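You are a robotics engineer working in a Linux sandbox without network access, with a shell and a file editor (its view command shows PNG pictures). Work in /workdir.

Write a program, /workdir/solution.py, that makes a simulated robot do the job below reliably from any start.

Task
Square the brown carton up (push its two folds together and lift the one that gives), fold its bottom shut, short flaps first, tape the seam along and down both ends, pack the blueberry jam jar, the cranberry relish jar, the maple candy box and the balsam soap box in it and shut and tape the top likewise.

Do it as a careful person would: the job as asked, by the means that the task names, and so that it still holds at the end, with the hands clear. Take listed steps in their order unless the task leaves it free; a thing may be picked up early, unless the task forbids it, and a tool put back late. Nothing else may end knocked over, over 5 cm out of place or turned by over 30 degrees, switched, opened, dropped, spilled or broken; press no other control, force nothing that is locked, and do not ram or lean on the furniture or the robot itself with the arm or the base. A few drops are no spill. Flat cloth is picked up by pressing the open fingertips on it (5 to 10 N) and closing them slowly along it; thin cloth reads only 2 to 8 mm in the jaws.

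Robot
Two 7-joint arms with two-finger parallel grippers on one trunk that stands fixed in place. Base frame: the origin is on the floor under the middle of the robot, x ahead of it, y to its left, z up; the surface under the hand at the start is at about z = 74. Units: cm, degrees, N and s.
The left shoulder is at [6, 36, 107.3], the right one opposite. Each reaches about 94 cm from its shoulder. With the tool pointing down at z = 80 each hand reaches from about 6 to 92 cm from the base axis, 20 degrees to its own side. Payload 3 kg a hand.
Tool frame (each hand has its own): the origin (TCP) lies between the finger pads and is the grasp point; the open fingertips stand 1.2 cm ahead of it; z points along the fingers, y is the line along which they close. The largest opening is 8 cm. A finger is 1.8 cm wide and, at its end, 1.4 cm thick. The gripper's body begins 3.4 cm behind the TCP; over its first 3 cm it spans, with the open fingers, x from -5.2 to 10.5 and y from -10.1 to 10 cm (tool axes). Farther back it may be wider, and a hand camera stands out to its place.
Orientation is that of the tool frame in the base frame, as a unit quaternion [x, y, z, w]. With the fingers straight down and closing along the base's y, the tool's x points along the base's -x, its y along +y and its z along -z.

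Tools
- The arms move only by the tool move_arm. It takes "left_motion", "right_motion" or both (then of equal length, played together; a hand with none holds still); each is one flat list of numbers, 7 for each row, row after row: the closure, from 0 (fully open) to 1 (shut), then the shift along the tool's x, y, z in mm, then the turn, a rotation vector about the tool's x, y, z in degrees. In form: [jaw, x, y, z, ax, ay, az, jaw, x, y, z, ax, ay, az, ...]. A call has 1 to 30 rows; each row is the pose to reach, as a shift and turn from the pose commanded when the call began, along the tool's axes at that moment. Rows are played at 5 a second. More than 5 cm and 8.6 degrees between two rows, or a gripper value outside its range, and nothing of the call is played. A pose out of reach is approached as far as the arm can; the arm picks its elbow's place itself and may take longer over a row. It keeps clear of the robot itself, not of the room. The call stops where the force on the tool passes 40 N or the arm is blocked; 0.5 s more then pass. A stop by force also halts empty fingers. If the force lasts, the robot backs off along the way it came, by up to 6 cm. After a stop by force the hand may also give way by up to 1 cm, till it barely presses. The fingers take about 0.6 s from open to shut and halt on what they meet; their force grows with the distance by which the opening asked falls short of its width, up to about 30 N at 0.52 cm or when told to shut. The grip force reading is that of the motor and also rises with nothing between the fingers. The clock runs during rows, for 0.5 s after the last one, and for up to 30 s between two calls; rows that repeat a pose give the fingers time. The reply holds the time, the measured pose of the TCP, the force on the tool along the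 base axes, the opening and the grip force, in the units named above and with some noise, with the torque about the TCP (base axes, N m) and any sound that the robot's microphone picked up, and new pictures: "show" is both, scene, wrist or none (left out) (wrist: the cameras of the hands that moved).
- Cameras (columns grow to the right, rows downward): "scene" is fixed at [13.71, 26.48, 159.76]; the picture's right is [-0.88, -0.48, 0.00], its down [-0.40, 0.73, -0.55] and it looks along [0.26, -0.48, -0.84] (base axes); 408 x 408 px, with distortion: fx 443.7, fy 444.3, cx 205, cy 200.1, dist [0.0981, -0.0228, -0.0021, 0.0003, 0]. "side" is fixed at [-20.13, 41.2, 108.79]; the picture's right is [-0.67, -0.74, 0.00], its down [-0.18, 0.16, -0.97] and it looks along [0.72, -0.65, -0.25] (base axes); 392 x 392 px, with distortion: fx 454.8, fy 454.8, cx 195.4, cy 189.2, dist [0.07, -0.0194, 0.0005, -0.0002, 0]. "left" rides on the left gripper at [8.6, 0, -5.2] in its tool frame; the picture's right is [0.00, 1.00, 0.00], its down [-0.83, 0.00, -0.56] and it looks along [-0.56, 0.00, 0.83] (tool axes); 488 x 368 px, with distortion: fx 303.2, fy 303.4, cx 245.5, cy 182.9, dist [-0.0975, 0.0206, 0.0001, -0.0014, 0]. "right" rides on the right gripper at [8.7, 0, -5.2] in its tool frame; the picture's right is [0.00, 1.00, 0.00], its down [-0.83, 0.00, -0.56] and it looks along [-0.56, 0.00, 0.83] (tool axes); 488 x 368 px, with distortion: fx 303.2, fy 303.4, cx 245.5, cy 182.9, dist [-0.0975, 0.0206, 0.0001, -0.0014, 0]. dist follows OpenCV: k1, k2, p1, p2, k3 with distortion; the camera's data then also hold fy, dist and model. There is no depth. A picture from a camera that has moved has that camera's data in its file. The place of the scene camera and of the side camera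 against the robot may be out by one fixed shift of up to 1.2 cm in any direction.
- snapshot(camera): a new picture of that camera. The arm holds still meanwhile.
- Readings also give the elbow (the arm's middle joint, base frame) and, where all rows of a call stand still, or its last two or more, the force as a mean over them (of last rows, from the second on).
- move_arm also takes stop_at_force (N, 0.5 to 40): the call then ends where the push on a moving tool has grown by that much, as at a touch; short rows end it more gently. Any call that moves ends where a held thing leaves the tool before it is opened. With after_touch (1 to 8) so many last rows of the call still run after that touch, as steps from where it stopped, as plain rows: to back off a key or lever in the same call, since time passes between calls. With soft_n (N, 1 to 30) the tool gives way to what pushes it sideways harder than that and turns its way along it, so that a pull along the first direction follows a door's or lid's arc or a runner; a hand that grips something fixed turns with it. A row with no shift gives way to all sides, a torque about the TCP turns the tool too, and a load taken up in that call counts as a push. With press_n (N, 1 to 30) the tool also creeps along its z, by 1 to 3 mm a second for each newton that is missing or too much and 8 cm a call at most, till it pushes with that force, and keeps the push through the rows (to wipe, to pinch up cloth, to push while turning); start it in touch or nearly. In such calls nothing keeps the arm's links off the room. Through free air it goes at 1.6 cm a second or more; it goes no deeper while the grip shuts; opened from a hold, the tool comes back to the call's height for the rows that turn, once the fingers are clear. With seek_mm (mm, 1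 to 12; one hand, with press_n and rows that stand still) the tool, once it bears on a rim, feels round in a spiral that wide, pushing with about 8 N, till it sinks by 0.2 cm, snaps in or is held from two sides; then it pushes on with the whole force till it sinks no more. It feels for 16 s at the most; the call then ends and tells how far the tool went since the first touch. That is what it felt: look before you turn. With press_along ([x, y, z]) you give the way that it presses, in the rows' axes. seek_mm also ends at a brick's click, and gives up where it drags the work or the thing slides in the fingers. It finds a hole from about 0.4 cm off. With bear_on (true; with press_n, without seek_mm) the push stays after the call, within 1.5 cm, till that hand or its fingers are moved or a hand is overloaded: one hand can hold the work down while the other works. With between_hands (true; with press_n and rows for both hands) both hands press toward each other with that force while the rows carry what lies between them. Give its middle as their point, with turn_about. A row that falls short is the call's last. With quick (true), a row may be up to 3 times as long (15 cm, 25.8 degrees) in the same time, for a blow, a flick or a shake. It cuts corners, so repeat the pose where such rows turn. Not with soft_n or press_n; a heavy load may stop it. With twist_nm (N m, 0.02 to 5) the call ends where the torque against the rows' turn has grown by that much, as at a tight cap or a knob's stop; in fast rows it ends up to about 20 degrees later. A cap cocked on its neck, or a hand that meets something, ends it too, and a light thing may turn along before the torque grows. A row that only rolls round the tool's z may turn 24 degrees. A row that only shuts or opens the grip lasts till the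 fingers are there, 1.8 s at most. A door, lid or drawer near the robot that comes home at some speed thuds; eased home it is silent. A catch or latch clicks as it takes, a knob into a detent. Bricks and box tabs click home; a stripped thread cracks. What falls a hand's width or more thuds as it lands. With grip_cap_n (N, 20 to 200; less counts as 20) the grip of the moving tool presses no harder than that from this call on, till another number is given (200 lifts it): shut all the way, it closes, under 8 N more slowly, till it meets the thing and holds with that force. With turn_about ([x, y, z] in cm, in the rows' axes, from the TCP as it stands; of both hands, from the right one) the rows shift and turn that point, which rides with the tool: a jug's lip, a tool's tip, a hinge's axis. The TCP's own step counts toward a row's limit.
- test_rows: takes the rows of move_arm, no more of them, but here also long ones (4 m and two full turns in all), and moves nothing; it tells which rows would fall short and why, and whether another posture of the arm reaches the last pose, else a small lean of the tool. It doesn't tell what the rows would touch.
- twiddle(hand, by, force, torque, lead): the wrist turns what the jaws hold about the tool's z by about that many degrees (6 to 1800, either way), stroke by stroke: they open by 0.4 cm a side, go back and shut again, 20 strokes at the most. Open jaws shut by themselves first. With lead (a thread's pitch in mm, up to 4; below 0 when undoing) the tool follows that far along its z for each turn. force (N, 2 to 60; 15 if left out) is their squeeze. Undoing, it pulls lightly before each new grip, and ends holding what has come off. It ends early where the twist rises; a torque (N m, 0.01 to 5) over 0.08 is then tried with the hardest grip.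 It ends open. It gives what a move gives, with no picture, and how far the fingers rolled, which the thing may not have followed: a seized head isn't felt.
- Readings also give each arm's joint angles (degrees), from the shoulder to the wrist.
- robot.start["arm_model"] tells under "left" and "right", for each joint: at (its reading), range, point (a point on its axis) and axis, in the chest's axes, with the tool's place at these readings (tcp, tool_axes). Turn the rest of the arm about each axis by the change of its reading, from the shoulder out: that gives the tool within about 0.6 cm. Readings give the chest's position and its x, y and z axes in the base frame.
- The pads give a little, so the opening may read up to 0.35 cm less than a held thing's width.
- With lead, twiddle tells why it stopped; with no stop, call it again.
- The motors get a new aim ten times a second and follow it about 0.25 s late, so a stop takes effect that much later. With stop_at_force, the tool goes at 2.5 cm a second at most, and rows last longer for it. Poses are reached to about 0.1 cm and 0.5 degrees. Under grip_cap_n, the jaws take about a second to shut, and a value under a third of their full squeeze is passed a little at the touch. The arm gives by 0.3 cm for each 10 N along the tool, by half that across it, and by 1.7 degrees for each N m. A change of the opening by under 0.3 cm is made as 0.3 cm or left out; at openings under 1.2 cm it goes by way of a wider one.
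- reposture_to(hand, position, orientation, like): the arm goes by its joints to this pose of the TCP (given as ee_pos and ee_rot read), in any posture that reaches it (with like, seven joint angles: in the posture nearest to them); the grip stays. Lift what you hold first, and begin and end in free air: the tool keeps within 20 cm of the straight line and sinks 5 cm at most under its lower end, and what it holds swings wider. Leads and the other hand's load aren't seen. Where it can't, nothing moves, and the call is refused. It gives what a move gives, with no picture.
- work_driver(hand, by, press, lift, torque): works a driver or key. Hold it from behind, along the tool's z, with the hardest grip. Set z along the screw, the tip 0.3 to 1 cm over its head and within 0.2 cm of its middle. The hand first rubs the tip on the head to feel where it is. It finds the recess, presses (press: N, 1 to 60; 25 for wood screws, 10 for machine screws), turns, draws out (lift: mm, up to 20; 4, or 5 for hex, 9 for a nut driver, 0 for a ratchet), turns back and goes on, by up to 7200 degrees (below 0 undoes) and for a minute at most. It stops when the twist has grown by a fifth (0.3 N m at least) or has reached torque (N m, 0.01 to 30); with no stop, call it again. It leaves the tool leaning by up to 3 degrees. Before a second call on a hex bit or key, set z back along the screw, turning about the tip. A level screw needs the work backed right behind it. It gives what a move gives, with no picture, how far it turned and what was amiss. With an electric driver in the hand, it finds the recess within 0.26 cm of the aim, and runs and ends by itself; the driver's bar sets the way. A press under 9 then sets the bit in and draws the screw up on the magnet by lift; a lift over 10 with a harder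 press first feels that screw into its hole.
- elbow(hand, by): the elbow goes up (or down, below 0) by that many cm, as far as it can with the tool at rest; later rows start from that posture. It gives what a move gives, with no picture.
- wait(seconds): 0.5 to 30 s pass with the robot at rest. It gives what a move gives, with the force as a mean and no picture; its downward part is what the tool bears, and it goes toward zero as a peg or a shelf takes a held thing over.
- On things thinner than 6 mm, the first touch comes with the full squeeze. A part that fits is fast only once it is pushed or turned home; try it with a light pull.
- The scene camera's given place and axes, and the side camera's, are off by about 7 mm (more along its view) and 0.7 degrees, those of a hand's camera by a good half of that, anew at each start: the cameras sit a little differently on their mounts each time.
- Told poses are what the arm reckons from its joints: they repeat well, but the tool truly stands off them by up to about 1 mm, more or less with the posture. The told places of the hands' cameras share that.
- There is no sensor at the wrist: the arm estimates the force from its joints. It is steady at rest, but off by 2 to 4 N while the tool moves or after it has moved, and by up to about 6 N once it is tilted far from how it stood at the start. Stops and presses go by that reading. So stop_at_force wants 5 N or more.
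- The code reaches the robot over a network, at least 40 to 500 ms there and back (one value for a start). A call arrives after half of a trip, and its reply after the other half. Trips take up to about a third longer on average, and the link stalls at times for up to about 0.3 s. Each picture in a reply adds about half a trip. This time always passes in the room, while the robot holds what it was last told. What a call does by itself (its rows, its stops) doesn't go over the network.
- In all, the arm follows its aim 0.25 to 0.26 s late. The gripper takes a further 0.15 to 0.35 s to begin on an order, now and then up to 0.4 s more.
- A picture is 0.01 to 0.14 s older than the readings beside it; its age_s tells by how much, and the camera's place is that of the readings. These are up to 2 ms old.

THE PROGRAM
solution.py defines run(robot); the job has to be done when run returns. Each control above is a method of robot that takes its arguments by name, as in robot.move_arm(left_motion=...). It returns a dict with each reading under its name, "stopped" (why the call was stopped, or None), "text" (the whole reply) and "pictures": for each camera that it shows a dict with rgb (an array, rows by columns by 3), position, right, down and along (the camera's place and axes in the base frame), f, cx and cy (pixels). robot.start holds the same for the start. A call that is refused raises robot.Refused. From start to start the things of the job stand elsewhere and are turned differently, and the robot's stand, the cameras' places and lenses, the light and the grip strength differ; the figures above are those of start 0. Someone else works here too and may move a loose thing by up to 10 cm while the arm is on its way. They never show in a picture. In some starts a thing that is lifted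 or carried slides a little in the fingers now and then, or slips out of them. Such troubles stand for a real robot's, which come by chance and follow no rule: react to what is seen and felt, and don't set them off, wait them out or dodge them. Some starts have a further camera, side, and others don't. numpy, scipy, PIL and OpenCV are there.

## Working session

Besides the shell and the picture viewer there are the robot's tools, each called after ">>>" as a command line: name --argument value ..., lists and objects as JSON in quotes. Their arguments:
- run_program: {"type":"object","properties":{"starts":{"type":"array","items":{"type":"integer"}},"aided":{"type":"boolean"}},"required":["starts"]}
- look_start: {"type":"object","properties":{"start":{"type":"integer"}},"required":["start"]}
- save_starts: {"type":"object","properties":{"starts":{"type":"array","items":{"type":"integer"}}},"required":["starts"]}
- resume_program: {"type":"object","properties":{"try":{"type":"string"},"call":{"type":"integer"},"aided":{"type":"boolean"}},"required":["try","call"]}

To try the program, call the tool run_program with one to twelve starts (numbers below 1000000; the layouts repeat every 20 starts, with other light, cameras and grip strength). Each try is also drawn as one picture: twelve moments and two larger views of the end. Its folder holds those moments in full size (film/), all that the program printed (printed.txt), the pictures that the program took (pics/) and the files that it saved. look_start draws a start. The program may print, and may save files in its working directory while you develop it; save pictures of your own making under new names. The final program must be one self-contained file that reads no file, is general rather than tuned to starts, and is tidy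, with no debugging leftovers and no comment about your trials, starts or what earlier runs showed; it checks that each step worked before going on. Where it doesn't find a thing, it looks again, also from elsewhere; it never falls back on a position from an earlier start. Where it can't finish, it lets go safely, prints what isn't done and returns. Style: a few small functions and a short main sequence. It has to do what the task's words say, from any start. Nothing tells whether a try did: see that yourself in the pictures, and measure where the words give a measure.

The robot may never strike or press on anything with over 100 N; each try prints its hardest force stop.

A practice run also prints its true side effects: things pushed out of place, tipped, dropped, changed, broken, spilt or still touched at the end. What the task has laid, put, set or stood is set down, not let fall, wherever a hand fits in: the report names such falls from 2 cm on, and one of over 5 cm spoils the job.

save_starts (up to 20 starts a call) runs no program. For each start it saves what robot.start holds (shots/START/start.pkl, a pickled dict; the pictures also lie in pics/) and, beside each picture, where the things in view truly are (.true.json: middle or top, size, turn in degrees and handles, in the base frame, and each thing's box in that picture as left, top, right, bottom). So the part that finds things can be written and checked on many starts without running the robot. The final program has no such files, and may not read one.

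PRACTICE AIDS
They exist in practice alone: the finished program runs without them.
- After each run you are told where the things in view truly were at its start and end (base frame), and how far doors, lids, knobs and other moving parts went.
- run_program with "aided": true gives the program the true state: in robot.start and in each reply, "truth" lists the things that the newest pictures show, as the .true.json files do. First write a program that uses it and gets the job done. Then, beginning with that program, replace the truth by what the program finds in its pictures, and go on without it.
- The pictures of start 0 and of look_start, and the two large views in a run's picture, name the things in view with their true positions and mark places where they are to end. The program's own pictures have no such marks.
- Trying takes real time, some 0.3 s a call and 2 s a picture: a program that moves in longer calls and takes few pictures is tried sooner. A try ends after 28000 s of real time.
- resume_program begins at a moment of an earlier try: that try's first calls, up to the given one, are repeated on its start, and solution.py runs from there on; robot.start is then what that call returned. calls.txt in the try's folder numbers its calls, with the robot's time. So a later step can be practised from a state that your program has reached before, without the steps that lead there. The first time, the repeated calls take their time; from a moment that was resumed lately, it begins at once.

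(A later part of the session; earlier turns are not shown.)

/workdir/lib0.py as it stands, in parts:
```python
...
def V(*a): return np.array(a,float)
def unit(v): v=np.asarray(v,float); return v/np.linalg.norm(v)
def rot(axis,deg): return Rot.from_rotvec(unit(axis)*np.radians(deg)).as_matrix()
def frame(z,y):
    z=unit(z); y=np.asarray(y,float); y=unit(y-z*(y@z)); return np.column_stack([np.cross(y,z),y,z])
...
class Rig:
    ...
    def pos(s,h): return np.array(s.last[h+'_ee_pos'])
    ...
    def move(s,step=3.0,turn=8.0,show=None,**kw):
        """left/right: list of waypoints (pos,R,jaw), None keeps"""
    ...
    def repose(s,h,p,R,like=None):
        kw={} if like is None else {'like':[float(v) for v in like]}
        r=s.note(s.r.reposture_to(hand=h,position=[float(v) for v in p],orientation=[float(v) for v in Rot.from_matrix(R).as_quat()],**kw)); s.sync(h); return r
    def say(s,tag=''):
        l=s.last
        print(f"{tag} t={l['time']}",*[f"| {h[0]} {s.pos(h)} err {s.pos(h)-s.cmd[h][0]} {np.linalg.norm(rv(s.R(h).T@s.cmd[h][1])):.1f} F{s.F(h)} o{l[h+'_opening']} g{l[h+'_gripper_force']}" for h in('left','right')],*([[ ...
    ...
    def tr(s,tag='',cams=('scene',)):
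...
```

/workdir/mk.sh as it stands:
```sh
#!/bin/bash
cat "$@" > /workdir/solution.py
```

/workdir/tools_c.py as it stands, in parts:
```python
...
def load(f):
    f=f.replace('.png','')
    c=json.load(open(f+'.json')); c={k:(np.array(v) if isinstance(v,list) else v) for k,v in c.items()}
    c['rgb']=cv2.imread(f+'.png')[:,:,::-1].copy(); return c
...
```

```bash
cd /workdir && cat runs/019_start14/truth.json | python3 -c "
import json,sys
for k,v in json.load(sys.stdin).items(): print(k,{a:b for a,b in v.items() if a not in('name',)})
"; cat tools_l.py tools_c.py tools_m.py
```

```text
brown carton {'centre': [38.2, -19.4, 87.1], 'size': [22.0, 11.1, 0.4], 'yaw': -85.0, 'tilt': 90, 'foot_top_z': [81.6, 92.7]}
blueberry jam jar {'centre': [63.4, 6.1, 76.8], 'size': [5.2, 5.2, 5.6], 'yaw': 159.0, 'tilt': 0, 'foot_top_z': [74.0, 79.6]}
cranberry relish jar {'centre': [64.2, 14.7, 76.8], 'size': [5.2, 5.2, 5.6], 'yaw': -90.0, 'tilt': 0, 'foot_top_z': [74.0, 79.6]}
maple candy box {'centre': [42.0, 3.3, 75.5], 'size': [9.0, 5.0, 3.0], 'yaw': -137.0, 'tilt': 0, 'foot_top_z': [74.0, 77.0]}
balsam soap box {'centre': [44.9, 17.2, 75.5], 'size': [7.5, 4.8, 3.0], 'yaw': -153.0, 'tilt': 0, 'foot_top_z': [74.0, 77.0]}
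brown carton left bottom flap {'centre': [44.9, -9.8, 96.1], 'handles': [[47.2, -10.2, 99.1]], 'moves': 'turns', 'axis': [0.98, -0.2, 0.0], 'pivot': [44.9, -9.8, 92.3], 'now': -0.1, 'shut_open': [90.0, 0.0]}
brown carton back bottom flap {'centre': [53.3, -22.4, 96.5], 'handles': [[53.6, -25.9, 99.5]], 'moves': 'turns', 'axis': [0.08, -1.0, 0.0], 'pivot': [53.3, -22.4, 92.7], 'now': 0.0, 'shut_open': [90.0, 0.0]}
brown carton right bottom flap {'centre': [46.6, -32.0, 96.1], 'handles': [[44.3, -31.6, 99.1]], 'moves': 'turns', 'axis': [-0.98, 0.2, 0.0], 'pivot': [46.6, -32.0, 92.3], 'now': -0.0, 'shut_open': [90.0, 0.0]}
brown carton front bottom flap {'centre': [38.2, -19.4, 96.5], 'handles': [[37.9, -15.9, 99.5]], 'moves': 'turns', 'axis': [-0.08, 1.0, 0.0], 'pivot': [38.2, -19.4, 92.7], 'now': 0.2, 'shut_open': [90.0, 0.0]}
brown carton left wall {'centre': [44.9, -9.8, 87.1], 'moves': 'turns', 'axis': [0.0, 0.0, 1.0], 'pivot': [52.2, -11.4, 87.1], 'now': 73.7, 'shut_open': [90.0, 0.0]}
brown carton back wall {'centre': [53.3, -22.4, 87.1], 'moves': 'turns', 'axis': [0.0, 0.0, 1.0], 'pivot': [54.0, -33.3, 87.1], 'now': 106.3, 'shut_open': [90.0, 0.0]}
brown carton right wall {'centre': [46.6, -32.1, 87.1], 'moves': 'turns', 'axis': [0.0, 0.0, 1.0], 'pivot': [39.3, -30.4, 87.1], 'now': 73.7, 'shut_open': [90.0, 0.0]}
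brown carton left top flap {'centre': [44.9, -9.8, 78.2], 'handles': [[44.9, -9.8, 75.2]], 'moves': 'turns', 'axis': [-0.98, 0.2, 0.0], 'pivot': [44.9, -9.8, 82.0], 'now': 0.0, 'shut_open': [90.0, 0.0]}
brown carton back top flap {'centre': [53.3, -22.4, 77.8], 'handles': [[53.3, -22.4, 74.8]], 'moves': 'turns', 'axis': [-0.08, 1.0, 0.0], 'pivot': [53.3, -22.4, 81.6], 'now': 0.1, 'shut_open': [90.0, 0.0]}
brown carton right top flap {'centre': [46.6, -32.0, 78.2], 'handles': [[46.6, -32.0, 75.2]], 'moves': 'turns', 'axis': [0.98, -0.2, 0.0], 'pivot': [46.6, -32.0, 82.0], 'now': -0.0, 'shut_open': [90.0, 0.0]}
brown carton front top flap {'centre': [38.2, -19.4, 77.8], 'handles': [[38.2, -19.4, 74.8]], 'moves': 'turns', 'axis': [0.08, -1.0, 0.0], 'pivot': [38.2, -19.4, 81.6], 'now': 0.3, 'shut_open': [90.0, 0.0]}
import json,glob,numpy as np,cv2
def layout(k):
    T={}
    for f in glob.glob(f'/workdir/shots/{k}/pics/*.true.json'):
        for t in json.load(open(f))['things']: T[t['name']]=t
    return T
if __name__=='__main__':
    S=3.0; ims=[]
    for k in range(20):
        T=layout(k); im=np.full((250,400,3),255,np.uint8)
        P=lambda x,y:(int((50-y)*S),int((95-x)*S))
        for x in range(20,100,10): cv2.line(im,P(x,50),P(x,-90),(225,225,225)); cv2.putText(im,str(x),P(x,50),0,0.3,(0,0,0))
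        for y in range(-80,50,10): cv2.line(im,P(10,y),P(95,y),(225,225,225) if y else (150,150,150))
        def box(c,yaw,x0,x1,y0,y1,col):
            a=np.radians(yaw); u=np.array([np.cos(a),np.sin(a)]); v=np.array([-u[1],u[0]])
            cv2.polylines(im,[np.array([P(*(np.array(c[:2])+u*x+v*y)) for x,y in((x0,y0),(x1,y0),(x1,y1),(x0,y1))])],True,col,1)
        row=[]
        for n,t in T.items():
            if n=='brown carton': box(t['centre'],t['yaw'],-11,26,-13,13,(0,100,180)); box(t['centre'],t['yaw'],-11,11,-5.5,5.5,(0,100,180))
            elif 'carton' in n and 'centre' in t and 'size' in t: box(t['centre'],t['yaw'],-t['size'][0]/2,t['size'][0]/2,-t['size'][1]/2,t['size'][1]/2,(90,90,90))
            elif 'carton' in n: continue
            elif 'gun' in n: box(t['centre'],t['yaw'],-15.3,15.3,-6.2,6.2,(0,0,255))
            elif 'centre' in t: box(t['centre'],t['yaw'],-t['size'][0]/2,t['size'][0]/2,-t['size'][1]/2,t['size'][1]/2,(0,150,0))
        print(k,{n.split()[-2][:4]+n.split()[-1][:1]:(t['centre'][:2],t['yaw']) for n,t in T.items() if 'size' in t and 'centre' in t})
        cv2.putText(im,str(k),(370,20),0,0.6,(0,0,0),2); cv2.rectangle(im,(0,0),(399,249),(0,0,0)); ims.append(im)
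    from tools_m import mont
    mont(ims,'tmp/a.png',4,1)
import cv2, json, numpy as np
from tools_m import mont
def load(f):
    f=f.replace('.png','')
    c=json.load(open(f+'.json')); c={k:(np.array(v) if isinstance(v,list) else v) for k,v in c.items()}
    c['rgb']=cv2.imread(f+'.png')[:,:,::-1].copy(); return c
def project(c,P):
    P=np.asarray(P,float); d=P-c['position']; z=d@c['along']; x=d@c['right']/z; y=d@c['down']/z
    k1,k2,p1,p2,k3=c['dist']; r2=x*x+y*y; s=1+r2*(k1+r2*(k2+r2*k3))
    return np.stack([c['f']*(x*s+2*p1*x*y+p2*(r2+2*x*x))+c['cx'],c['fy']*(y*s+p1*(r2+2*y*y)+2*p2*x*y)+c['cy']],-1)
def ray(c,uv):
    K=np.array([[c['f'],0,c['cx']],[0,c['fy'],c['cy']],[0,0,1]])
    n=cv2.undistortPoints(np.asarray(uv,float).reshape(-1,1,2),K,np.array(c['dist'],float)).reshape(-1,2)
    return n[:,:1]*c['right']+n[:,1:]*c['down']+c['along']
def onz(c,uv,z):
    d=ray(c,uv); return c['position']+d*((z-c['position'][2])/d[:,2:])
def rect(c,o,ex,ey,xr,yr,ppc=30,grid=1):
    xs=np.arange(xr[0],xr[1],1/ppc); ys=np.arange(yr[1],yr[0],-1/ppc)
    P=np.array(o)+xs[None,:,None]*np.array(ex)+ys[:,None,None]*np.array(ey)
    uv=project(c,P).astype(np.float32)
    im=cv2.remap(c['rgb'][:,:,::-1],uv[...,0],uv[...,1],cv2.INTER_CUBIC).copy()
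    if grid:
        ov=im.copy()
        for x in np.arange(np.ceil(xr[0]),xr[1],grid):
            u=int((x-xr[0])*ppc); cv2.line(ov,(u,0),(u,im.shape[0]),(255,255,255),1); cv2.putText(im,f'{x:g}',(u+1,10),0,0.35,(0,255,255),1)
        for y in np.arange(np.ceil(yr[0]),yr[1],grid):
            v=int((yr[1]-y)*ppc); cv2.line(ov,(0,v),(im.shape[1],v),(255,255,255),1); cv2.putText(im,f'{y:g}',(0,v-1),0,0.35,(0,255,255),1)
        im=cv2.addWeighted(im,0.75,ov,0.25,0)
    return im
import cv2, numpy as np, sys
def mont(files, out, cols=2, scale=2, labels=None):
    ims=[cv2.imread(f) if isinstance(f,str) else f for f in files]
    ims=[cv2.resize(i,None,fx=scale,fy=scale,interpolation=cv2.INTER_CUBIC if scale>=1 else cv2.INTER_AREA) for i in ims]
    h=max(i.shape[0] for i in ims); w=max(i.shape[1] for i in ims)
    rows=(len(ims)+cols-1)//cols
    M=np.zeros((rows*h,cols*w,3),np.uint8)
    for k,i in enumerate(ims):
        r,c=divmod(k,cols); M[r*h:r*h+i.shape[0],c*w:c*w+i.shape[1]]=i
        if labels: cv2.putText(M,str(labels[k]),(c*w+4,r*h+16),0,0.55,(0,255,255),2)
    cv2.imwrite(out,M)
if __name__=='__main__':
    out=sys.argv[1]; cols=int(sys.argv[2]); sc=float(sys.argv[3]); f=sys.argv[4:]
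    mont(f,out,cols,sc,[x.split('/')[-1][:-4] for x in f])
```

View /workdir/runs/019_start14/film.png

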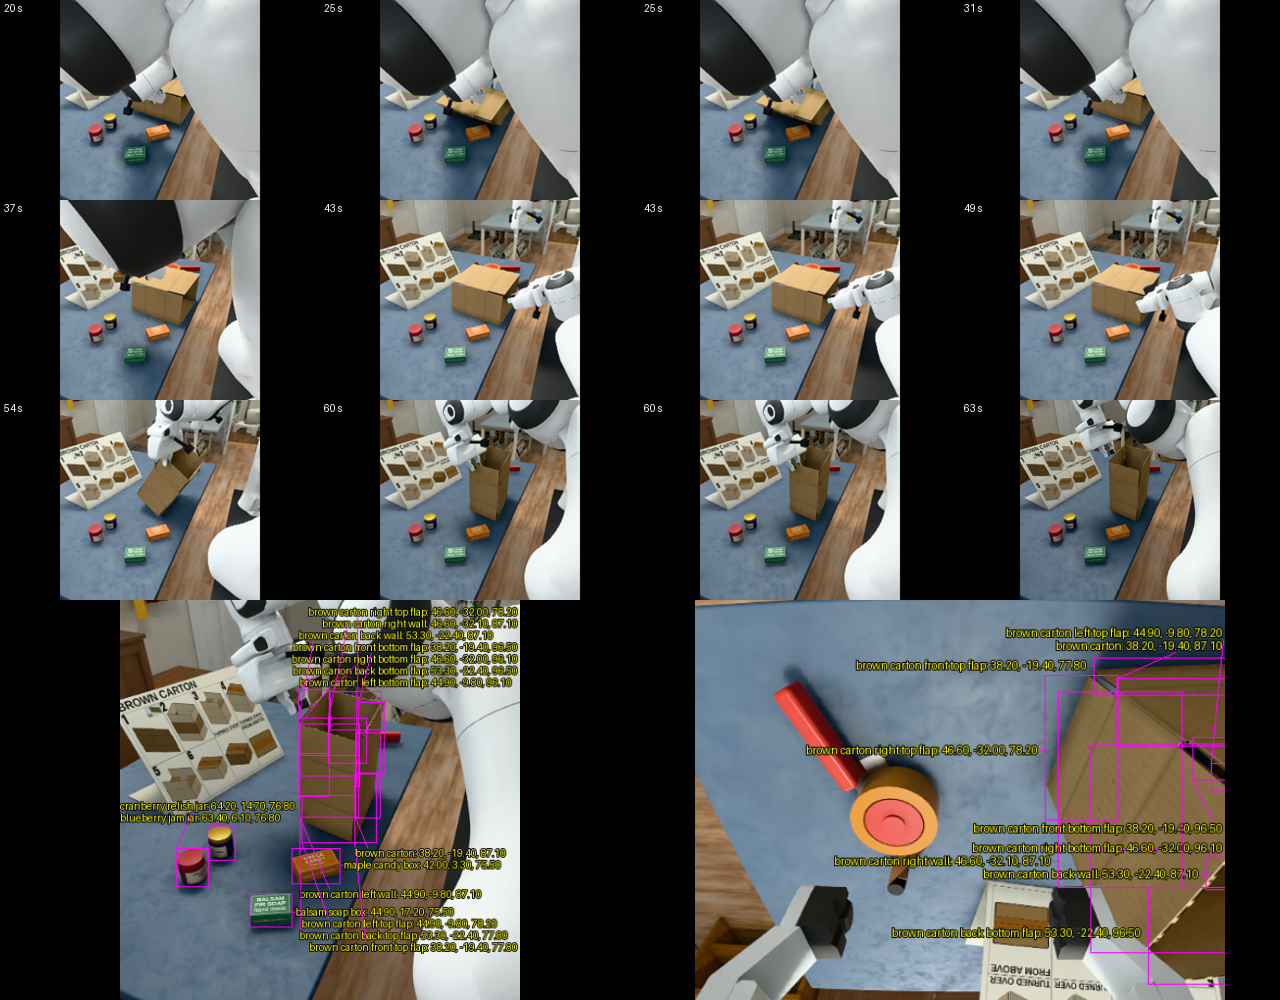

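```bash
cd /workdir && cat kin.py | tail -30; for f in k1.py k2.py k3.py; do echo "## $f"; cat $f; done; nproc; python3 -c "
import pickle
s=pickle.load(open('shots/0/start.pkl','rb')); print(s['arm_model'])"
```

```text
    def ik(s,p,R,q,n=60,mid=0.0):
        q=np.array(q,float); c=s.rng.mean(1); w=(s.rng[:,1]-s.rng[:,0])/2
        for it in range(n):
            p0,R0,A,P=s.fk(q); M=R@R0.T
            e=np.r_[p-p0,20*Rot.from_matrix(M).as_rotvec()]
            ok=np.linalg.norm(e)<0.05
            if ok and (not mid or it>n//2): break
            J=np.vstack([np.cross(A,p0-P).T,20*A.T]); Ji=J.T@np.linalg.inv(J@J.T+0.5*np.eye(6))
            dq=Ji@e
            if mid and it<=n//2:
                x=(q-c)/w; g=-mid*x**7*3; dq+=g-np.linalg.pinv(J)@(J@g)
            m=np.abs(dq).max(); dq*=min(1,0.3/max(m,1e-9))
            q=np.clip(q+np.degrees(dq),s.rng[:,0],s.rng[:,1])
        return q,np.linalg.norm(e)
    def margin(s,q): return np.minimum(q-s.rng[:,0],s.rng[:,1]-q).min()
    def sols(s,p,R,n=30,seed=0):
        rg=np.random.default_rng(seed); out=[]
        for i in range(n):
            q0=s.rng[:,0]+(0.1+0.8*rg.random(7))*(s.rng[:,1]-s.rng[:,0]); q0[0]*=0.5;q0[2]*=0.6
            q,e=s.ik(p,R,q0,60,0.3)
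            if e<0.1 and not any(np.abs(q-o).max()<25 for o in out): out.append(q)
        return sorted(out,key=lambda q:-s.margin(q))
    def track(s,path,q,mid=0.0):
        Q=[]
        for p,R in path:
            q,e=s.ik(p,R,q,12,mid)
            if e>0.3: return Q,False
            Q.append(q)
        return Q,True
S=pickle.load(open('/workdir/shots/14/start.pkl','rb')); AR={h:Arm(S,h) for h in('left','right')}
## k1.py
from kin import *
for h in AR: print(AR[h].fk(np.array(S[h+'_joint angles']))[0],S[h+'_ee_pos'])
sn=lambda d:np.sin(np.radians(d)); cs=lambda d:np.cos(np.radians(d))
def tape_path(c,dy,ztop,flip):
    d=V(cs(dy),sn(dy),0); out=[]
    for s_,z,ph in [(-12.6,-5,90),(-12.6,-2,90),(-12.6,1.2,85),(-8,1.2,75),(-4,1.2,65),(0,1.2,55),(4,1.2,45),(8,1.2,37),(12.6,1.2,30),(12.6,-2,30),(12.6,-5,30),(12.6,-5,45),(12.6,-5,60)]:
        xg=-(cs(ph)*d+sn(ph)*Z); yg=cs(ph)*Z-sn(ph)*d
        p=V(*c,ztop)+d*s_+Z*z-18.2*xg+3.35*yg
        out.append((p,frame_zx(np.cross(d,Z),xg*flip)))
    return out
a=AR['right']
for c in((44,-20),(52,-22)):
  for dy in(90,110,135,160,180):
    for flip in(1,-1):
        P=tape_path(c,dy,90,flip); res=[]
        for q in a.sols(*P[0],n=14):
            Q,ok=a.track(P,q,0.1)
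            if ok: res.append((min(a.margin(x) for x in Q),min(a.fk(x)[3][3][2] for x in Q),Q))
        res=[r for r in res if r[1]>90]; res.sort(key=lambda r:-r[0])
        print(c,dy,flip,len(res),*[(f'm{r[0]:.0f} elz{r[1]:.0f}',r[2][0].round().astype(int).tolist(),r[2][10].round().astype(int).tolist()) for r in res[:1]])
## k2.py
exec(open('k1.py').read().split("a=AR['right']")[0])
import sys
a=AR['right']
def best(P):
    res=[]
    for q in a.sols(*P[5],n=10):
        Q1,o1=a.track(P[5::-1],q,0.1); Q2,o2=a.track(P[5:],q,0.1)
        if o1 and o2:
            Q=Q1[::-1]+Q2[1:]; el=np.array([a.fk(x)[3][3] for x in Q])
            if el[:,2].min()>95 and el[:,1].max()<-12: res.append((min(a.margin(x) for x in Q),Q))
    return max(res,key=lambda r:r[0]) if res else (-1,None)
zt=float(sys.argv[1]); D=(75,90,105,120,135,150,165,180,195,210,225)
print('   ',D)
for cx in(42,48,54):
  for cy in(5,-5,-15,-25):
    print(cx,cy,*['%3.0f/%3.0f|'%tuple(best(tape_path((cx,cy),dy,zt,f))[0] for f in(1,-1)) for dy in D],flush=True)
## k3.py
from kin import *
exec(open('e5.py').read().split('def square')[0])
Q0={h:np.array(S[h+'_joint angles']) for h in H}
def interp(a,b,n=8):
    w=Rot.from_matrix(a[1].T@b[1]).as_rotvec(); return [(a[0]+(b[0]-a[0])*t,a[1]@Rot.from_rotvec(w*t).as_matrix()) for t in np.arange(1,n+1)/n]
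for h in H:
  a=AR[h]
  for c in((40,-10),(40,-20),(40,-30),(48,-10),(48,-20),(48,-30),(58,-22)):
    o=[]
    for yaw in(-105,-90,-75,-60):
        u=hd(yaw); t=np.cross(Z,u); m=V(*c,74+12)+u*SG[h]*11.2-t*12
        P=lambda r:(m,rot(u,r)@frame_zx(-Z,-t))
        Q,ok=a.track(interp(a.fk(Q0[h])[:2],P(0),14),Q0[h],0.1)
        QQ,k=a.track([P(r) for r in range(0,91,5)],Q[-1],0.1) if ok else ([],0)
        n=sum(a.margin(q)>5 for q in QQ); 
        sol=[q for q in a.sols(*P(60),n=12) if a.fk(q)[3][3][2]>100]
        o.append('%3d (%3d)'%(5*(n-1),a.margin(sol[0]) if sol else -1))
    print(h,c,*o,sep=' | ')
2
{'left': {'at': [17.17, 12.05, 4.87, 103.99, -1.18, 64.04, 22.41], 'range': [[-164.0, 164.0], [-99.0, 99.0], [-164.0, 164.0], [6.0, 174.0], [-164.0, 164.0], [-33.0, 179.0], [-209.0, 119.0]], 'point': [[6.0, 36.0, 0.0], [6.0, 36.0, 0.0], [12.3, 34.05, 30.9], [19.78, 31.01, 29.19], [55.08, 16.61, 19.78], [55.08, 16.61, 19.78], [63.21, 13.25, 9.07]], 'axis': [[0.0, 0.0, -1.0], [0.2953, 0.9554, 0.0], [-0.1994, 0.0616, -0.978], [0.3736, 0.9274, -0.0177], [-0.8308, 0.3431, 0.4382], [0.382, 0.9242, 0.0007], [0.0002, -0.0009, 1.0]], 'slides': [False, False, False, False, False, False, False], 'tcp': [63.21, 13.26, -0.93], 'tool_axes': [[-1.0, 0.0009, 0.0002], [0.0009, 1.0, 0.0009], [-0.0002, 0.0009, -1.0]]}, 'right': {'at': [9.26, -22.8, 5.33, 150.85, 2.95, 51.69, 12.74], 'range': [[-164.0, 164.0], [-99.0, 99.0], [-164.0, 164.0], [6.0, 174.0], [-164.0, 164.0], [-33.0, 179.0], [-209.0, 119.0]], 'point': [[6.0, -36.0, 0.0], [6.0, -36.0, 0.0], [-6.09, -37.97, 29.13], [1.26, -36.0, 32.31], [35.64, -27.95, 15.1], [35.64, -27.95, 15.1], [44.26, -26.02, 4.43]], 'axis': [[0.0, 0.0, 1.0], [-0.1609, 0.987, 0.0], [-0.3825, -0.0624, 0.9218], [-0.2447, 0.9689, -0.036], [0.768, 0.1711, -0.6171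], [-0.214, 0.9768, 0.0044], [0.0026, 0.0051, -1.0]], 'slides': [False, False, False, False, False, False, False], 'tcp': [44.29, -25.96, -5.57], 'tool_axes': [[-1.0, 0.0067, -0.0025], [0.0067, 1.0, 0.0051], [0.0026, 0.0051, -1.0]]}}
```

```bash
cd /workdir && python3 tools_l.py
```

```text
0 {'browc': ([43.0, -19.0], -90.0), 'jamj': ([52.2, -3.2], -174.0), 'relij': ([48.5, 9.6], 71.0), 'candb': ([40.1, 0.4], -177.0), 'soapb': ([35.4, 9.4], -167.0), 'cartl': ([77.0, -26.5], -90.0)}
1 {'jamj': ([59.3, 10.3], 61.0), 'relij': ([57.9, 22.2], -40.0), 'candb': ([43.4, 9.3], 104.0), 'soapb': ([40.8, 21.1], 179.0), 'tapeg': ([47.3, -52.2], 12.0), 'cartl': ([82.2, -12.3], -91.0)}
2 {'browc': ([39.1, -18.5], -86.0), 'jamj': ([52.7, 1.0], -85.0), 'relij': ([53.7, 10.1], -114.0), 'candb': ([37.0, 1.6], -63.0), 'soapb': ([38.6, 13.9], 29.0), 'cartl': ([74.6, -19.8], -94.0), 'tapeg': ([43.6, -54.6], 22.0)}
3 {'jamj': ([50.2, -1.8], -100.0), 'relij': ([47.2, 15.4], -37.0), 'candb': ([37.0, 0.2], 63.0), 'soapb': ([34.6, 12.6], -128.0), 'cartl': ([74.0, -33.3], -82.0), 'tapeg': ([42.7, -59.9], 25.0)}
4 {'browc': ([40.5, -11.3], -101.0), 'jamj': ([51.6, 14.1], 64.0), 'relij': ([51.6, 25.6], -179.0), 'candb': ([40.8, 9.9], 135.0), 'soapb': ([36.6, 19.6], -4.0), 'cartl': ([72.4, -17.2], -97.0)}
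5 {'browc': ([44.5, -11.2], -97.0), 'jamj': ([49.2, 14.5], 161.0), 'relij': ([54.5, 26.2], -32.0), 'candb': ([31.3, 10.1], 90.0), 'soapb': ([37.1, 24.2], 124.0), 'cartl': ([74.6, -16.4], -97.0)}
6 {'browc': ([61.3, -20.5], -106.0), 'jamj': ([73.5, 4.1], 84.0), 'relij': ([73.7, 13.9], -109.0), 'candb': ([60.0, 3.6], 170.0), 'soapb': ([55.7, 18.0], 60.0)}
7 {'browc': ([42.2, -9.6], -81.0), 'jamj': ([52.5, 7.7], -65.0), 'relij': ([51.5, 16.5], -77.0), 'candb': ([31.8, 8.7], 148.0), 'soapb': ([42.6, 13.1], -65.0), 'cartl': ([77.0, -21.6], -100.0)}
8 {'browc': ([41.9, -14.9], -80.0), 'jamj': ([57.8, 3.3], -20.0), 'relij': ([55.2, 12.6], 150.0), 'candb': ([39.0, 4.0], -80.0), 'soapb': ([45.0, 17.3], 51.0), 'tapeg': ([48.0, -50.4], 24.0), 'cartl': ([82.2, -13.7], -100.0)}
9 {'browc': ([38.8, -10.1], -11.0), 'jamj': ([50.5, 13.7], -41.0), 'relij': ([53.7, 30.1], 58.0), 'candb': ([32.8, 12.5], 161.0), 'soapb': ([39.4, 24.3], -111.0), 'tapeg': ([45.2, -37.3], 14.0), 'cartl': ([77.7, -10.6], -97.0)}
10 {'browc': ([43.0, -14.0], -90.0), 'jamj': ([50.8, 2.1], 144.0), 'relij': ([54.1, 17.2], -132.0), 'candb': ([37.2, 3.5], 136.0), 'soapb': ([32.2, 15.3], 59.0), 'cartl': ([77.0, -21.5], -90.0)}
11 {'browc': ([48.0, -4.0], -90.0), 'jamj': ([52.2, 15.1], 102.0), 'relij': ([53.1, 24.0], -40.0), 'candb': ([36.0, 18.7], 67.0), 'soapb': ([43.7, 29.7], -169.0), 'cartl': ([82.0, -11.5], -90.0)}
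12 {'browc': ([48.3, -18.5], -91.0), 'jamj': ([58.9, 3.1], -84.0), 'relij': ([53.5, 14.2], -173.0), 'candb': ([38.9, -0.7], -167.0), 'soapb': ([41.1, 15.6], -128.0), 'cartl': ([78.5, -17.0], -76.0)}
13 {'browc': ([41.9, -29.7], -62.0), 'jamj': ([59.5, -5.6], -173.0), 'relij': ([56.8, 9.3], -96.0), 'candb': ([38.3, -6.7], 148.0), 'soapb': ([43.2, 3.9], -96.0), 'tapeg': ([46.7, -63.8], 19.0)}
14 {'browc': ([47.6, -17.6], -94.0), 'jamj': ([63.4, 6.1], 159.0), 'relij': ([64.2, 14.7], -90.0), 'candb': ([42.0, 3.3], -137.0), 'soapb': ([44.9, 17.2], -153.0)}
15 {'browc': ([48.3, -14.9], -69.0), 'jamj': ([56.4, 11.4], -106.0), 'relij': ([52.5, 21.4], 79.0), 'candb': ([42.3, 9.9], -136.0), 'soapb': ([40.4, 23.8], 1.0)}
16 {'browc': ([44.4, -17.5], -93.0), 'jamj': ([59.0, -2.4], 32.0), 'relij': ([56.4, 17.1], -167.0), 'candb': ([44.2, 0.7], -15.0), 'soapb': ([47.0, 11.8], -48.0), 'cartl': ([82.0, -26.5], -90.0)}
17 {'browc': ([50.9, -10.3], -104.0), 'jamj': ([52.6, 10.0], -164.0), 'relij': ([59.3, 26.6], -134.0), 'candb': ([40.5, 9.2], -102.0), 'soapb': ([44.3, 22.0], 72.0)}
18 {'browc': ([43.0, -14.0], -90.0), 'jamj': ([47.3, 7.7], 122.0), 'relij': ([54.3, 16.1], 85.0), 'candb': ([31.4, 5.7], -172.0), 'soapb': ([31.8, 14.7], 115.0), 'cartl': ([77.0, -21.5], -90.0), 'tapeg': ([44.5, -54.5], 10.0)}
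19 {'browc': ([54.5, -25.5], -100.0), 'jamj': ([60.2, -6.7], 143.0), 'relij': ([58.0, 5.1], 168.0), 'candb': ([42.6, -2.1], 170.0), 'soapb': ([43.2, 7.8], -155.0), 'tapeg': ([52.5, -60.6], 2.0)}
```

```bash
cd /workdir && cat > bk.py <<'EOF'
import numpy as np,pickle
from scipy.spatial.transform import Rotation as Rot
exec(open('/workdir/lib0.py').read().split('class Rig')[0])
sn=lambda d:np.sin(np.radians(d)); cs=lambda d:np.cos(np.radians(d))
def hd(yaw): return V(cs(yaw),sn(yaw),0)
class BArm:
    def __init__(s,start,h):
        m=start['arm_model'][h]; c=np.array(start['chest position']); s.h=h
        s.at=np.array(m['at']); s.ax=np.array([unit(a) for a in m['axis']]); s.pt=np.array(m['point'])+c
        s.lo,s.hi=np.array(m['range']).T; s.tcp=np.array(m['tcp'])+c; s.T=np.array(m['tool_axes']).T
        s.K=[np.cross(np.eye(3),a) for a in s.ax]
    def fk(s,q):
        n=len(q); R=np.tile(np.eye(3),(n,1,1)); p=np.zeros((n,3)); A=np.zeros((n,7,3)); P=A.copy(); d=np.radians(q-s.at)[:,:,None,None]
        for i,K in enumerate(s.K):
            A[:,i]=R@s.ax[i]; P[:,i]=R@s.pt[i]+p
            R=R@(np.eye(3)+np.sin(d[:,i])*K+(1-np.cos(d[:,i]))*(K@K)); p=P[:,i]-R@s.pt[i]
        return R@s.tcp+p,R@s.T,A,P
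    def ik(s,p,R,q,n=40,mid=0.3):
        for it in range(n+1):
            p0,R0,A,P=s.fk(q)
            e=np.c_[p-p0,20*Rot.from_matrix(R@R0.transpose(0,2,1)).as_rotvec()]
            if it==n: break
            Jt=np.concatenate([np.cross(A,p0[:,None]-P),20*A],2); J=Jt.transpose(0,2,1); Ji=Jt@np.linalg.inv(J@Jt+0.3*np.eye(6))
            dq=(Ji@e[:,:,None])[:,:,0]
            if it<n-3:
                g=-mid*3*((2*q-s.lo-s.hi)/(s.hi-s.lo))**7; dq+=g-(Ji@(J@g[:,:,None]))[:,:,0]
            dq*=np.minimum(1,0.4/np.maximum(np.abs(dq).max(1,keepdims=True),1e-9))
            q=np.clip(q+np.degrees(dq),s.lo,s.hi)
        return q,np.linalg.norm(e,axis=1),P
    def paths(s,path,n=60,k0=0,q0=None):
        """returns Q (m,len,7), P (m,len,7,3), margin for postures that follow the path"""
        q=s.lo+(0.1+0.8*np.random.default_rng(0).random((n,7)))*(s.hi-s.lo); q[:,0]*=0.6
        if q0 is not None: q=np.array([q0],float)
        q,e,P=s.ik(*path[k0][:2],q,30); q=q[e<0.2]
        if not len(q): return None
        Q=np.zeros((len(q),len(path),7)); PP=np.zeros((len(q),len(path),7,3)); ok=np.ones(len(q),bool)
        for idx in(range(k0,len(path)),range(k0,-1,-1)):
            x=q
            for i in idx:
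                x0=x; x,e,P=s.ik(*path[i][:2],x,6,0.1); ok&=(e<0.3)&(np.abs(x-x0).max(1)<45); Q[:,i]=x; PP[:,i]=P
        if not ok.any(): return None
        Q=Q[ok]; return Q,PP[ok],np.minimum(Q-s.lo,s.hi-Q).min((1,2))
S=pickle.load(open('/workdir/shots/14/start.pkl','rb')); BA={h:BArm(S,h) for h in('left','right')}
def best(h,path,k0=0,zel=98,n=60):
    r=BA[h].paths(path,n,k0)
    if r is None: return -1,None,None
    Q,P,m=r; sg=1 if h=='left' else -1
    ok=(P[:,:,3,2].min(1)>zel)&((sg*P[:,:,3,1]).min(1)>14)&(P[:,:,4,2].min(1)>84)
    if not ok.any(): return -2,None,None
    i=np.argmax(np.where(ok,m,-9)); return m[i],Q[i],P[i]
def gunpath(c,dy,ztop,flip,beta,gx=-4):
    d=hd(dy); out=[]
    for s_,z,ph in [(-12.6,-5,90),(-12.6,-2,90),(-12.6,1.2,85),(-8,1.2,75),(-4,1.2,65),(0,1.2,55),(4,1.2,45),(8,1.2,37),(12.6,1.2,30),(12.6,-2,30),(12.6,-5,30),(12.6,-5,45),(12.6,-5,60)]:
        xg=-(cs(ph)*d+sn(ph)*Z); yg=cs(ph)*Z-sn(ph)*d; zg=np.cross(xg,yg)
        p=V(*c,ztop)+d*s_+Z*z-(14.15-gx)*xg+3.35*yg
        out.append((p,frame(-zg*cs(beta)+xg*sn(beta),yg*flip)))
    return out
EOF
cat > k4.py <<'EOF'
from bk import *
import sys
D=(75,90,105,120,135,150,165,180,195,210,240,270)
for flip,beta in eval(sys.argv[1]):
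  print('flip',flip,'beta',beta,D)
  for c in((42,-5),(42,-20),(50,-5),(50,-20),(42,-35)):
    print(c,*['%3.0f/%3.0f|'%tuple(best('right',gunpath(c,dy,zt,flip,beta),5)[0] for zt in(92.7,85.5)) for dy in D],flush=True)
EOF
time (OMP_NUM_THREADS=1 python3 k4.py "[(1,0),(1,30),(1,45)]" > tmp/k4a.txt & OMP_NUM_THREADS=1 python3 k4.py "[(-1,0),(-1,30),(-1,50)]" > tmp/k4b.txt; wait); cat tmp/k4a.txt tmp/k4b.txt
```

```text
flip 1 beta 0 (75, 90, 105, 120, 135, 150, 165, 180, 195, 210, 240, 270)
(42, -5)  -1/ -2|   0/  0|  -1/ -2|  -1/ -1|  -1/ -1|  -1/ -1|  -1/ -1|  -1/ -1|  -1/ -1|   1/  3|  35/ 36|  39/ 37|
(42, -20)  -1/ -1|  -1/ -1|  -1/ -1|  -1/ -1|  -1/ -1|  -1/ -1|  -1/ -1|  -1/ -1|  -1/ -1|  13/ 14|  43/ 43|  34/ 42|
(50, -5)  10/ -2|  12/ 11|  -1/ -1|  -1/ -1|  -1/ -1|  -1/ -1|   4/  4|   0/  2|  -1/ -1|  15/ 16|  33/ 26|  -1/ -1|
(50, -20)   0/ -2|  -1/ -1|  -1/ -1|  -1/ -1|  -1/ -1|  -1/ -1|  -1/ -1|  -1/ -1|   9/ 10|  24/ 26|  45/ 41|  23/ 30|
(42, -35)  -1/ -1|  -1/ -1|  -1/ -1|  -1/ -1|  -1/ -1|  -1/ -1|  -1/ -1|   3/  4|  16/ 18|  31/ 31|  39/ 48|  30/ 39|
flip 1 beta 30 (75, 90, 105, 120, 135, 150, 165, 180, 195, 210, 240, 270)
(42, -5)  -2/ -2|  -2/ -2|  17/  8|  21/ 15|  21/ 17|  19/ 13|   6/  0|  -1/ -1|  -1/ -1|  -1/ -1|  19/ 18|  55/ 56|
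(42, -20)  -1/ -1|   1/  3|   8/  7|   8/  5|   8/  4|  -1/ -1|  -1/ -1|  -1/ -1|  -1/ -1|  -2/ -2|  32/ 31|  49/ 57|
(50, -5)  -2/ -2|  13/ -2|  22/ 20|  31/ 22|  27/ 26|  18/ 10|   2/ -1|  -1/ -1|  -1/ -1|  -1/ -1|  35/ 34|  -1/ 22|
(50, -20)   9/ 10|  19/ 10|  22/ 17|  19/ 15|  13/  9|   0/ -1|  -1/ -1|  -1/ -1|  -1/ -1|   8/  9|  47/ 46|  43/ 50|
(42, -35)  -1/  0|   1/  4|  -2/  1|  -1/ -1|  -1/ -1|  -1/ -1|  -1/ -1|  -1/ -1|   8/  7|  23/ 22|  49/ 47|  42/ 50|
flip 1 beta 45 (75, 90, 105, 120, 135, 150, 165, 180, 195, 210, 240, 270)
(42, -5)  -1/ -1|  -2/ -2|  12/ -2|  21/ 20|  22/ 20|  17/ 15|  14/ 11|  -1/ -1|  -1/ -1|  -1/ -1|  11/ 10|  50/ 47|
(42, -20)  -1/ -1|   0/  0|   8/  6|   9/  7|   3/  2|  -1/  1|  -1/ -1|  -1/ -1|  -1/ -1|  -1/ -1|  26/ 22|  53/ 49|
(50, -5)  -1/ -1|  -2/ -2|  26/ 24|  34/ 31|  32/ 30|  22/ 21|  17/ 12|   1/ -1|  -1/ -1|  -1/ -1|  24/ 23|  42/ 51|
(50, -20)   8/  5|  15/ 16|  22/ 20|  20/ 18|  13/ 10|   7/  4|  -1/ -1|  -1/ -1|  -1/ -1|  -2/ -2|  39/ 36|  55/ 59|
(42, -35)  -1/ -1|   5/  0|   2/ -1|  -1/  0|  -1/ -1|  -1/ -1|  -1/ -1|  -1/ -1|  -2/ -2|  16/ 12|  43/ 38|  47/ 51|
flip -1 beta 0 (75, 90, 105, 120, 135, 150, 165, 180, 195, 210, 240, 270)
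(42, -5)  -1/ -1|  -1/ -1|  -1/ -1|  -1/ -1|  -1/ -1|  -1/ -1|  -1/ -1|  -1/ -1|  -1/ -1|  -1/ -1|  30/ 27|  24/ 21|
(42, -20)  -1/ -1|  -1/ -1|  -1/ -1|  -1/ -1|  -1/ -1|  -1/ -1|  -1/ -1|  -1/ -1|  -1/ -1|   8/  8|  25/ 22|  18/ 14|
(50, -5)   2/ -2|  -1/ -1|  -1/ -1|  -1/ -1|  -1/ -1|  -1/ -1|   0/ -1|  -1/ -1|  -1/ -1|   9/  8|  24/ 18|  -1/ -1|
(50, -20)  -1/ -1|  -1/ -1|  -1/ -1|  -1/ -1|  -1/ -1|  -1/ -1|  -1/ -1|  -1/ -1|   1/  0|  17/ 18|  24/ 21|  14/ 11|
(42, -35)  -1/ -1|  -1/ -1|  -1/ -1|  -1/ -1|  -1/ -1|  -1/ -1|  -1/ -1|  -1/ -1|  14/ 15|  27/ 23|  22/ 18|   3/  5|
flip -1 beta 30 (75, 90, 105, 120, 135, 150, 165, 180, 195, 210, 240, 270)
(42, -5)  -2/ -1|  -2/ -2|  12/  7|  22/ 14|  21/ 14|  18/ 11|   5/  0|  -1/ -1|  -1/ -1|  -1/ -1|  14/ 15|  25/ 22|
(42, -20)  -1/ -1|   1/ -1|   8/  9|   8/  4|   7/  2|  -1/ -1|  -1/ -1|  -1/ -1|  -1/ -1|  -1/ -1|  29/ 24|  22/ 18|
(50, -5)  -2/ -2|  13/ -2|  21/ 20|  28/ 24|  26/ 24|  17/ -2|   3/  0|  -1/ -1|  -1/ -1|  -1/ -1|  28/ 28|  -1/ 21|
(50, -20)   7/  0|  15/ 11|  22/ 13|  17/ 13|  12/  7|  -1/ -1|  -1/ -1|  -1/ -1|  -1/ -1|   3/  3|  26/ 26|  21/ 18|
(42, -35)  -1/ -2|   1/  1|  -1/ -1|  -1/ -1|  -1/ -1|  -1/ -1|  -1/ -1|  -1/ -1|   3/  2|  19/ 18|  22/ 21|  15/ 12|
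flip -1 beta 50 (75, 90, 105, 120, 135, 150, 165, 180, 195, 210, 240, 270)
(42, -5)  -1/ -1|  -2/ -2|  -2/ -2|  21/ 20|  24/ 22|  18/ 17|   7/ 11|  -1/ -1|  -1/ -1|  -1/ -1|   4/  3|  25/ 23|
(42, -20)  -1/ -1|   2/  1|  10/  7|  11/  7|   6/  3|  -1/  2|  -1/ -1|  -1/ -1|  -1/ -1|  -1/ -1|  20/ 18|  24/ 19|
(50, -5)  -1/ -1|  -2/ -2|  27/ -2|  34/ 32|  33/ 32|  24/ 24|  17/ 15|   3/ -1|  -1/ -1|  -1/ -1|  16/ 15|  25/ 22|
(50, -20)  10/  7|  16/ 14|  24/ 20|  22/ 19|  13/ 12|   1/  5|  -1/ -1|  -1/ -1|  -1/ -1|  -1/ -1|  30/ 24|  21/ 19|
(42, -35)   1/ -1|   8/  2|   5/ -1|  -1/ -1|  -1/ -1|  -1/ -1|  -1/ -1|  -1/ -1|  -1/ -1|  10/  7|  24/ 22|  17/ 14|
real	0m23.467s
user	0m45.838s
sys	0m0.084s
```

```bash
cd /workdir
cat > e9.py <<'EOF'
def run(robot):
    g=Rig(robot); g.tr('',('side','scene')); T=g.truth
    fl={h:T[f'brown carton {h} bottom flap'] for h in H}
    ax=V(*fl['left']['axis']); n=np.cross(ax,Z); print(n)
    P={h:V(*fl[h]['pivot'][:2],98.3) for h in H}
    R=frame(-Z,-n)
    g.move(left=[(g.pos('left')+Z*6,None,0.6)]); g.repose('left',P['left']+Z*8,R,robot.start.get('x') or [17,12,5,104,-1,64,22]); g.say()
    g.move(left=[(P['left']+Z*6,R,0.6),(P['left'],R,0.6)],right=[(P['right']+Z*6,R,0.6),(P['right'],R,0.6)],step=2); g.say()
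    g.move(left=[(None,None,1)]*5,right=[(None,None,1)]*5); g.say(); g.tr('pinched',('side',))
    c=V(45,-20,0); u=hd(-90); t=np.cross(Z,u)
    def at(th,z):
        w=rot(Z,th)@u; return {h:[(c+u*SG[h]*11+np.cross(Z,w)*-SG[h]*0.17+Z*z,frame(-Z,np.cross(Z,w)),1)] for h in H}
    for th in(90,98,90):
        g.move(**at(th,98.6),step=1,turn=4); g.say(th); g.tr(th,('side',))
    g.move(**at(90,98.3)); g.move(left=[(None,None,0.6)]*4,right=[(None,None,0.6)]*4); g.tr('open',('side',))
    g.move(**{h:[(g.cmd[h][0]+Z*4,)] for h in H}); g.tr('up',('side',))
    def push(h,al,lean,r,gap=0):
        n=-SG[h]*u; hinge=c-n*11+Z*92.3
        R=frame(-Z*cs(lean)+n*sn(lean),Y); s=np.sign(R[:,1]@n)
        p=hinge+r*(Z*cs(al)+n*sn(al))+(0.35+gap)*(Z*sn(al)-n*cs(al))
        y=5.4 if al<90-lean else 4.0
        return (p-R@V(0,s*y,1.2),R,0)
    g.move(**{h:[(push(h,0,15,5,1.5)[0]+Z*6,push(h,0,15,5)[1],0),push(h,0,15,5,1.5)] for h in H}); g.say(); g.tr('pre',('side','left'))
    for seq in([0,15,30],[45,60,74],[76,90]):
        r=g.move(**{h:[push(h,a,15,5 if a<75 else 3.6) for a in seq] for h in H},step=0.8); g.say(seq[-1]); g.tr(seq[-1],('side',))
        if r['stopped']: return
    g.move(**{h:[push(h,a,15,5 if a<75 else 3.6) for a in(76,74,60,45,30,20)] for h in H},step=0.8); g.tr('back',('side',))
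    for seq in([30,45,60,74,76,90,105],[115,125],[130,134,134,134]):
        r=g.move(**{h:[push(h,a,15,5 if a<75 else 3.6) for a in seq] for h in H},step=0.8); g.say(seq[-1]); g.tr(seq[-1],('side',))
        if r['stopped']: return
    g.move(**{h:[push(h,a,15,5 if a<75 else 3.6) for a in(120,105,90,76,70)] for h in H},step=0.8); g.tr('back',('side',))
    g.move(**{h:[(g.cmd[h][0]+SG[h]*u*6+Z*8,)] for h in H}); g.tr('free',('side','scene'))
    json.dump(g.truth,open('truth.json','w'))
EOF
./mk.sh lib0.py ebase.py e9.py
```

```text
(no output)
```

>>> resume_program --try "runs/019_start14" --call 33 --aided true

```text
start 14: the program ran to its end; ended at 113 s after 40 calls; force stops 0; side effects: none; picture: runs/020_start14/film.png
truly, at the start (base frame, cm): brown carton middle [47.6, -17.6, 74.2], turned -94.0 degrees; blueberry jam jar middle [63.4, 6.1, 76.8], turned 159.0 degrees; brown carton inside top [42.7, -17.3, 81.8], turned -94.0 degrees; cranberry relish jar middle [64.2, 14.7, 76.8], turned -90.0 degrees; maple candy box middle [42.0, 3.3, 75.5], turned -137.0 degrees; balsam soap box middle [44.9, 17.2, 75.5], turned -153.0 degrees; brown carton back wall middle [46.5, -32.6, 75.1], turned to 178.0 degrees (shut 90.0, open 0.0); brown carton back bottom flap middle [37.1, -31.9, 75.1], turned to 0.0 degrees (shut 90.0, open 0.0); brown carton right wall middle [46.2, -36.1, 74.4], turned to 2.0 degrees (shut 90.0, open 0.0); brown carton back top flap middle [55.8, -33.3, 75.1], turned to 0.0 degrees (shut 90.0, open 0.0); brown carton right bottom flap middle [37.2, -35.4, 74.4], turned to -0.0 degrees (shut 90.0, open 0.0); brown carton left wall middle [47.9, -14.1, 74.8], turned to 2.0 degrees (shut 90.0, open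 0.0); brown carton front bottom flap middle [38.3, -16.9, 74.2], turned to 0.0 degrees (shut 90.0, open 0.0); brown carton left bottom flap middle [38.9, -13.4, 74.8], turned to 0.0 degrees (shut 90.0, open 0.0); brown carton right top flap middle [55.2, -36.8, 74.4], turned to -0.0 degrees (shut 90.0, open 0.0); brown carton front top flap middle [57.0, -18.3, 74.2], turned to 0.0 degrees (shut 90.0, open 0.0)
truly, at the end (base frame, cm): brown carton middle [37.3, -19.8, 87.1], turned -90.0 degrees; blueberry jam jar middle [63.4, 6.1, 76.8], turned 159.0 degrees; brown carton inside top [45.0, -19.8, 92.1], turned -90.0 degrees; cranberry relish jar middle [64.2, 14.7, 76.8], turned -90.0 degrees; maple candy box middle [42.0, 3.3, 75.5], turned -137.0 degrees; balsam soap box middle [44.9, 17.2, 75.5], turned -153.0 degrees; brown carton left bottom flap middle [44.9, -12.3, 93.7], turned to 68.5 degrees (shut 90.0, open 0.0); brown carton right bottom flap middle [45.0, -27.6, 93.6], turned to 69.8 degrees (shut 90.0, open 0.0); brown carton left wall middle [45.0, -8.8, 87.1], turned to 88.6 degrees (shut 90.0, open 0.0); brown carton right wall middle [45.0, -31.1, 87.1], turned to 88.6 degrees (shut 90.0, open 0.0); brown carton front bottom flap middle [37.3, -19.8, 96.5], turned to 0.2 degrees (shut 90.0, open 0.0); brown carton back bottom flap middle [52.7, -20.1, 96.5], turned to 0.0 degrees (shut 90.0, open 0.0); brown carton back wall middle [52.7, -20.1, 87.1], turned to 91.4 degrees (shut 90.0, open 0.0); brown carton left top flap middle [45.0, -8.8, 78.2], turned to 0.0 degrees (shut 90.0, open 0.0); brown carton right top flap middle [44.9, -31.1, 78.2], turned to -0.0 degrees (shut 90.0, open 0.0); brown carton front top flap middle [37.4, -19.8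, 77.8], turned to 1.0 degrees (shut 90.0, open 0.0)
truly, parts that move: brown carton back wall turns from 90 (shut) to 0 (open) degrees: 178 at the start, 45 to 178 on the way, 91.4 at the end; brown carton back bottom flap turns from 90 (shut) to 0 (open) degrees: 0 at the start, 0 to 0 on the way, 0 at the end; brown carton right wall turns from 90 (shut) to 0 (open) degrees: 2 at the start, 2 to 135 on the way, 88.6 at the end; brown carton back top flap turns from 90 (shut) to 0 (open) degrees: 0 at the start, 0 to 1 on the way, 0.6 at the end; brown carton right bottom flap turns from 90 (shut) to 0 (open) degrees: -0 at the start, -0.1 to 128.4 on the way, 69.8 at the end; brown carton left wall turns from 90 (shut) to 0 (open) degrees: 2 at the start, 2 to 135 on the way, 88.6 at the end; brown carton front bottom flap turns from 90 (shut) to 0 (open) degrees: 0 at the start, 0 to 0.2 on the way, 0.2 at the end; brown carton left bottom flap turns from 90 (shut) to 0 (open) degrees: 0 at the start, -2.2 to 125.6 on the way, 68.5 at the end
.48  96.58] err [ 0.05 -0.15  0.01] 0.4 F[-0.2 -7.3 -2.8] o7.88 g0.0 [29, 8, 16, 129, 16, 34, 32] [12, -18, -14, 155, 16, 44, -13]
30 babo=0 bato=1 bawa=91 frbo=0 frto=0 lebo=29 leto=0 lewa=89 ribo=27 rito=-0 riwa=89 ([37.3, -19.8, 87.2], -89.0, 90) None
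74 t=94.3 | l [44.96 -8.08 93.84] err [-0.04  0.1   0.06] 0.6 F[-1.9  2.7  3.9] o7.92 g0.1 | r [ 44.99 -31.92  93.89] err [-0.01 -0.1   0.11] 0.4 F[ 0.3 -6.5  0.3] o7.92 g0.1 [31, 13, 16, 126, 14, 30, 35] [14, -14, -13, 156, 20, 38, -14]
74 babo=0 bato=1 bawa=91 frbo=0 frto=0 lebo=72 leto=0 lewa=89 ribo=71 rito=-0 riwa=89 ([37.4, -19.8, 87.1], -90.0, 90) None
90 t=96.1 | l [44.97 -8.41 92.95] err [-0.03  0.02  0.18] 0.6 F[-1.3  2.4  6.1] o7.96 g0.1 | r [ 45.02 -31.66  93.  ] err [ 0.02 -0.09  0.23] 0.4 F[-1.  -4.8  3.9] o7.96 g0.0 [31, 15, 16, 126, 13, 29, 35] [15, -12, -13, 156, 21, 37, -14]
90 babo=0 bato=1 bawa=91 frbo=0 frto=0 lebo=85 leto=0 lewa=89 ribo=84 rito=-0 riwa=89 ([37.4, -19.8, 87.1], -90.0, 90) None
back babo=0 bato=0 bawa=91 frbo=0 frto=1 lebo=43 leto=0 lewa=89 ribo=43 rito=-0 riwa=89 ([37.3, -19.7, 87.1], -90.0, 90) None
105 t=103.3 | l [44.93 -8.43 92.06] err [-0.07 -0.04  0.23] 0.7 F[-0.6 -0.7  6.9] o8.01 g0.1 | r [ 44.98 -31.65  92.  ] err [-0.02 -0.04  0.17] 0.5 F[ 1.  -0.8  1.7] o8.01 g0.0 [34, 16, 14, 126, 15, 28, 34] [15, -11, -13, 157, 23, 35, -16]
105 babo=0 bawa=91 frbo=0 frto=1 lebo=98 leto=0 lewa=89 ribo=100 rito=-0 riwa=89 ([37.3, -19.8, 87.1], -90.0, 90) ([45.0, -19.8, 92.1], -90.0)
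125 t=104.8 | l [44.95 -8.09 90.85] err [-0.05 -0.11  0.2 ] 0.7 F[ 0.  -3.8  4. ] o8.01 g0.1 | r [ 45.   -32.01  90.74] err [0.   0.01 0.09] 0.4 F[0.1 1.4 2.1] o8.01 g0.1 [34, 17, 14, 127, 15, 26, 33] [16, -9, -13, 157, 25, 34, -18]
125 babo=0 bawa=91 frbo=0 frto=1 lebo=117 leto=0 lewa=89 ribo=120 rito=-0 riwa=89 ([37.3, -19.8, 87.1], -90.0, 90) ([45.0, -19.8, 92.1], -90.0)
134 t=106.7 | l [44.91 -7.78 90.32] err [-0.09 -0.12  0.15] 0.6 F[-2.4 -4.1  5. ] o8.01 g0.0 | r [ 44.96 -32.32  90.28] err [-0.04  0.02  0.11] 0.3 F[-1.4  1.3  3. ] o8.01 g0.2 [34, 17, 14, 128, 15, 25, 33] [16, -8, -14, 157, 25, 33, -19]
134 babo=0 bawa=91 frbo=0 frto=1 lebo=126 leto=0 lewa=89 ribo=128 rito=-0 riwa=89 ([37.3, -19.8, 87.1], -90.0, 90) ([45.0, -19.8, 92.1], -90.0)
back babo=0 bato=1 bawa=91 frbo=0 frto=1 lebo=71 leto=0 lewa=89 ribo=70 rito=-0 riwa=89 ([37.3, -19.8, 87.1], -90.0, 90) None
free babo=0 bato=1 bawa=91 frbo=0 frto=1 lebo=68 leto=0 lewa=89 ribo=70 rito=-0 riwa=89 ([37.3, -19.8, 87.1], -90.0, 90) None
```

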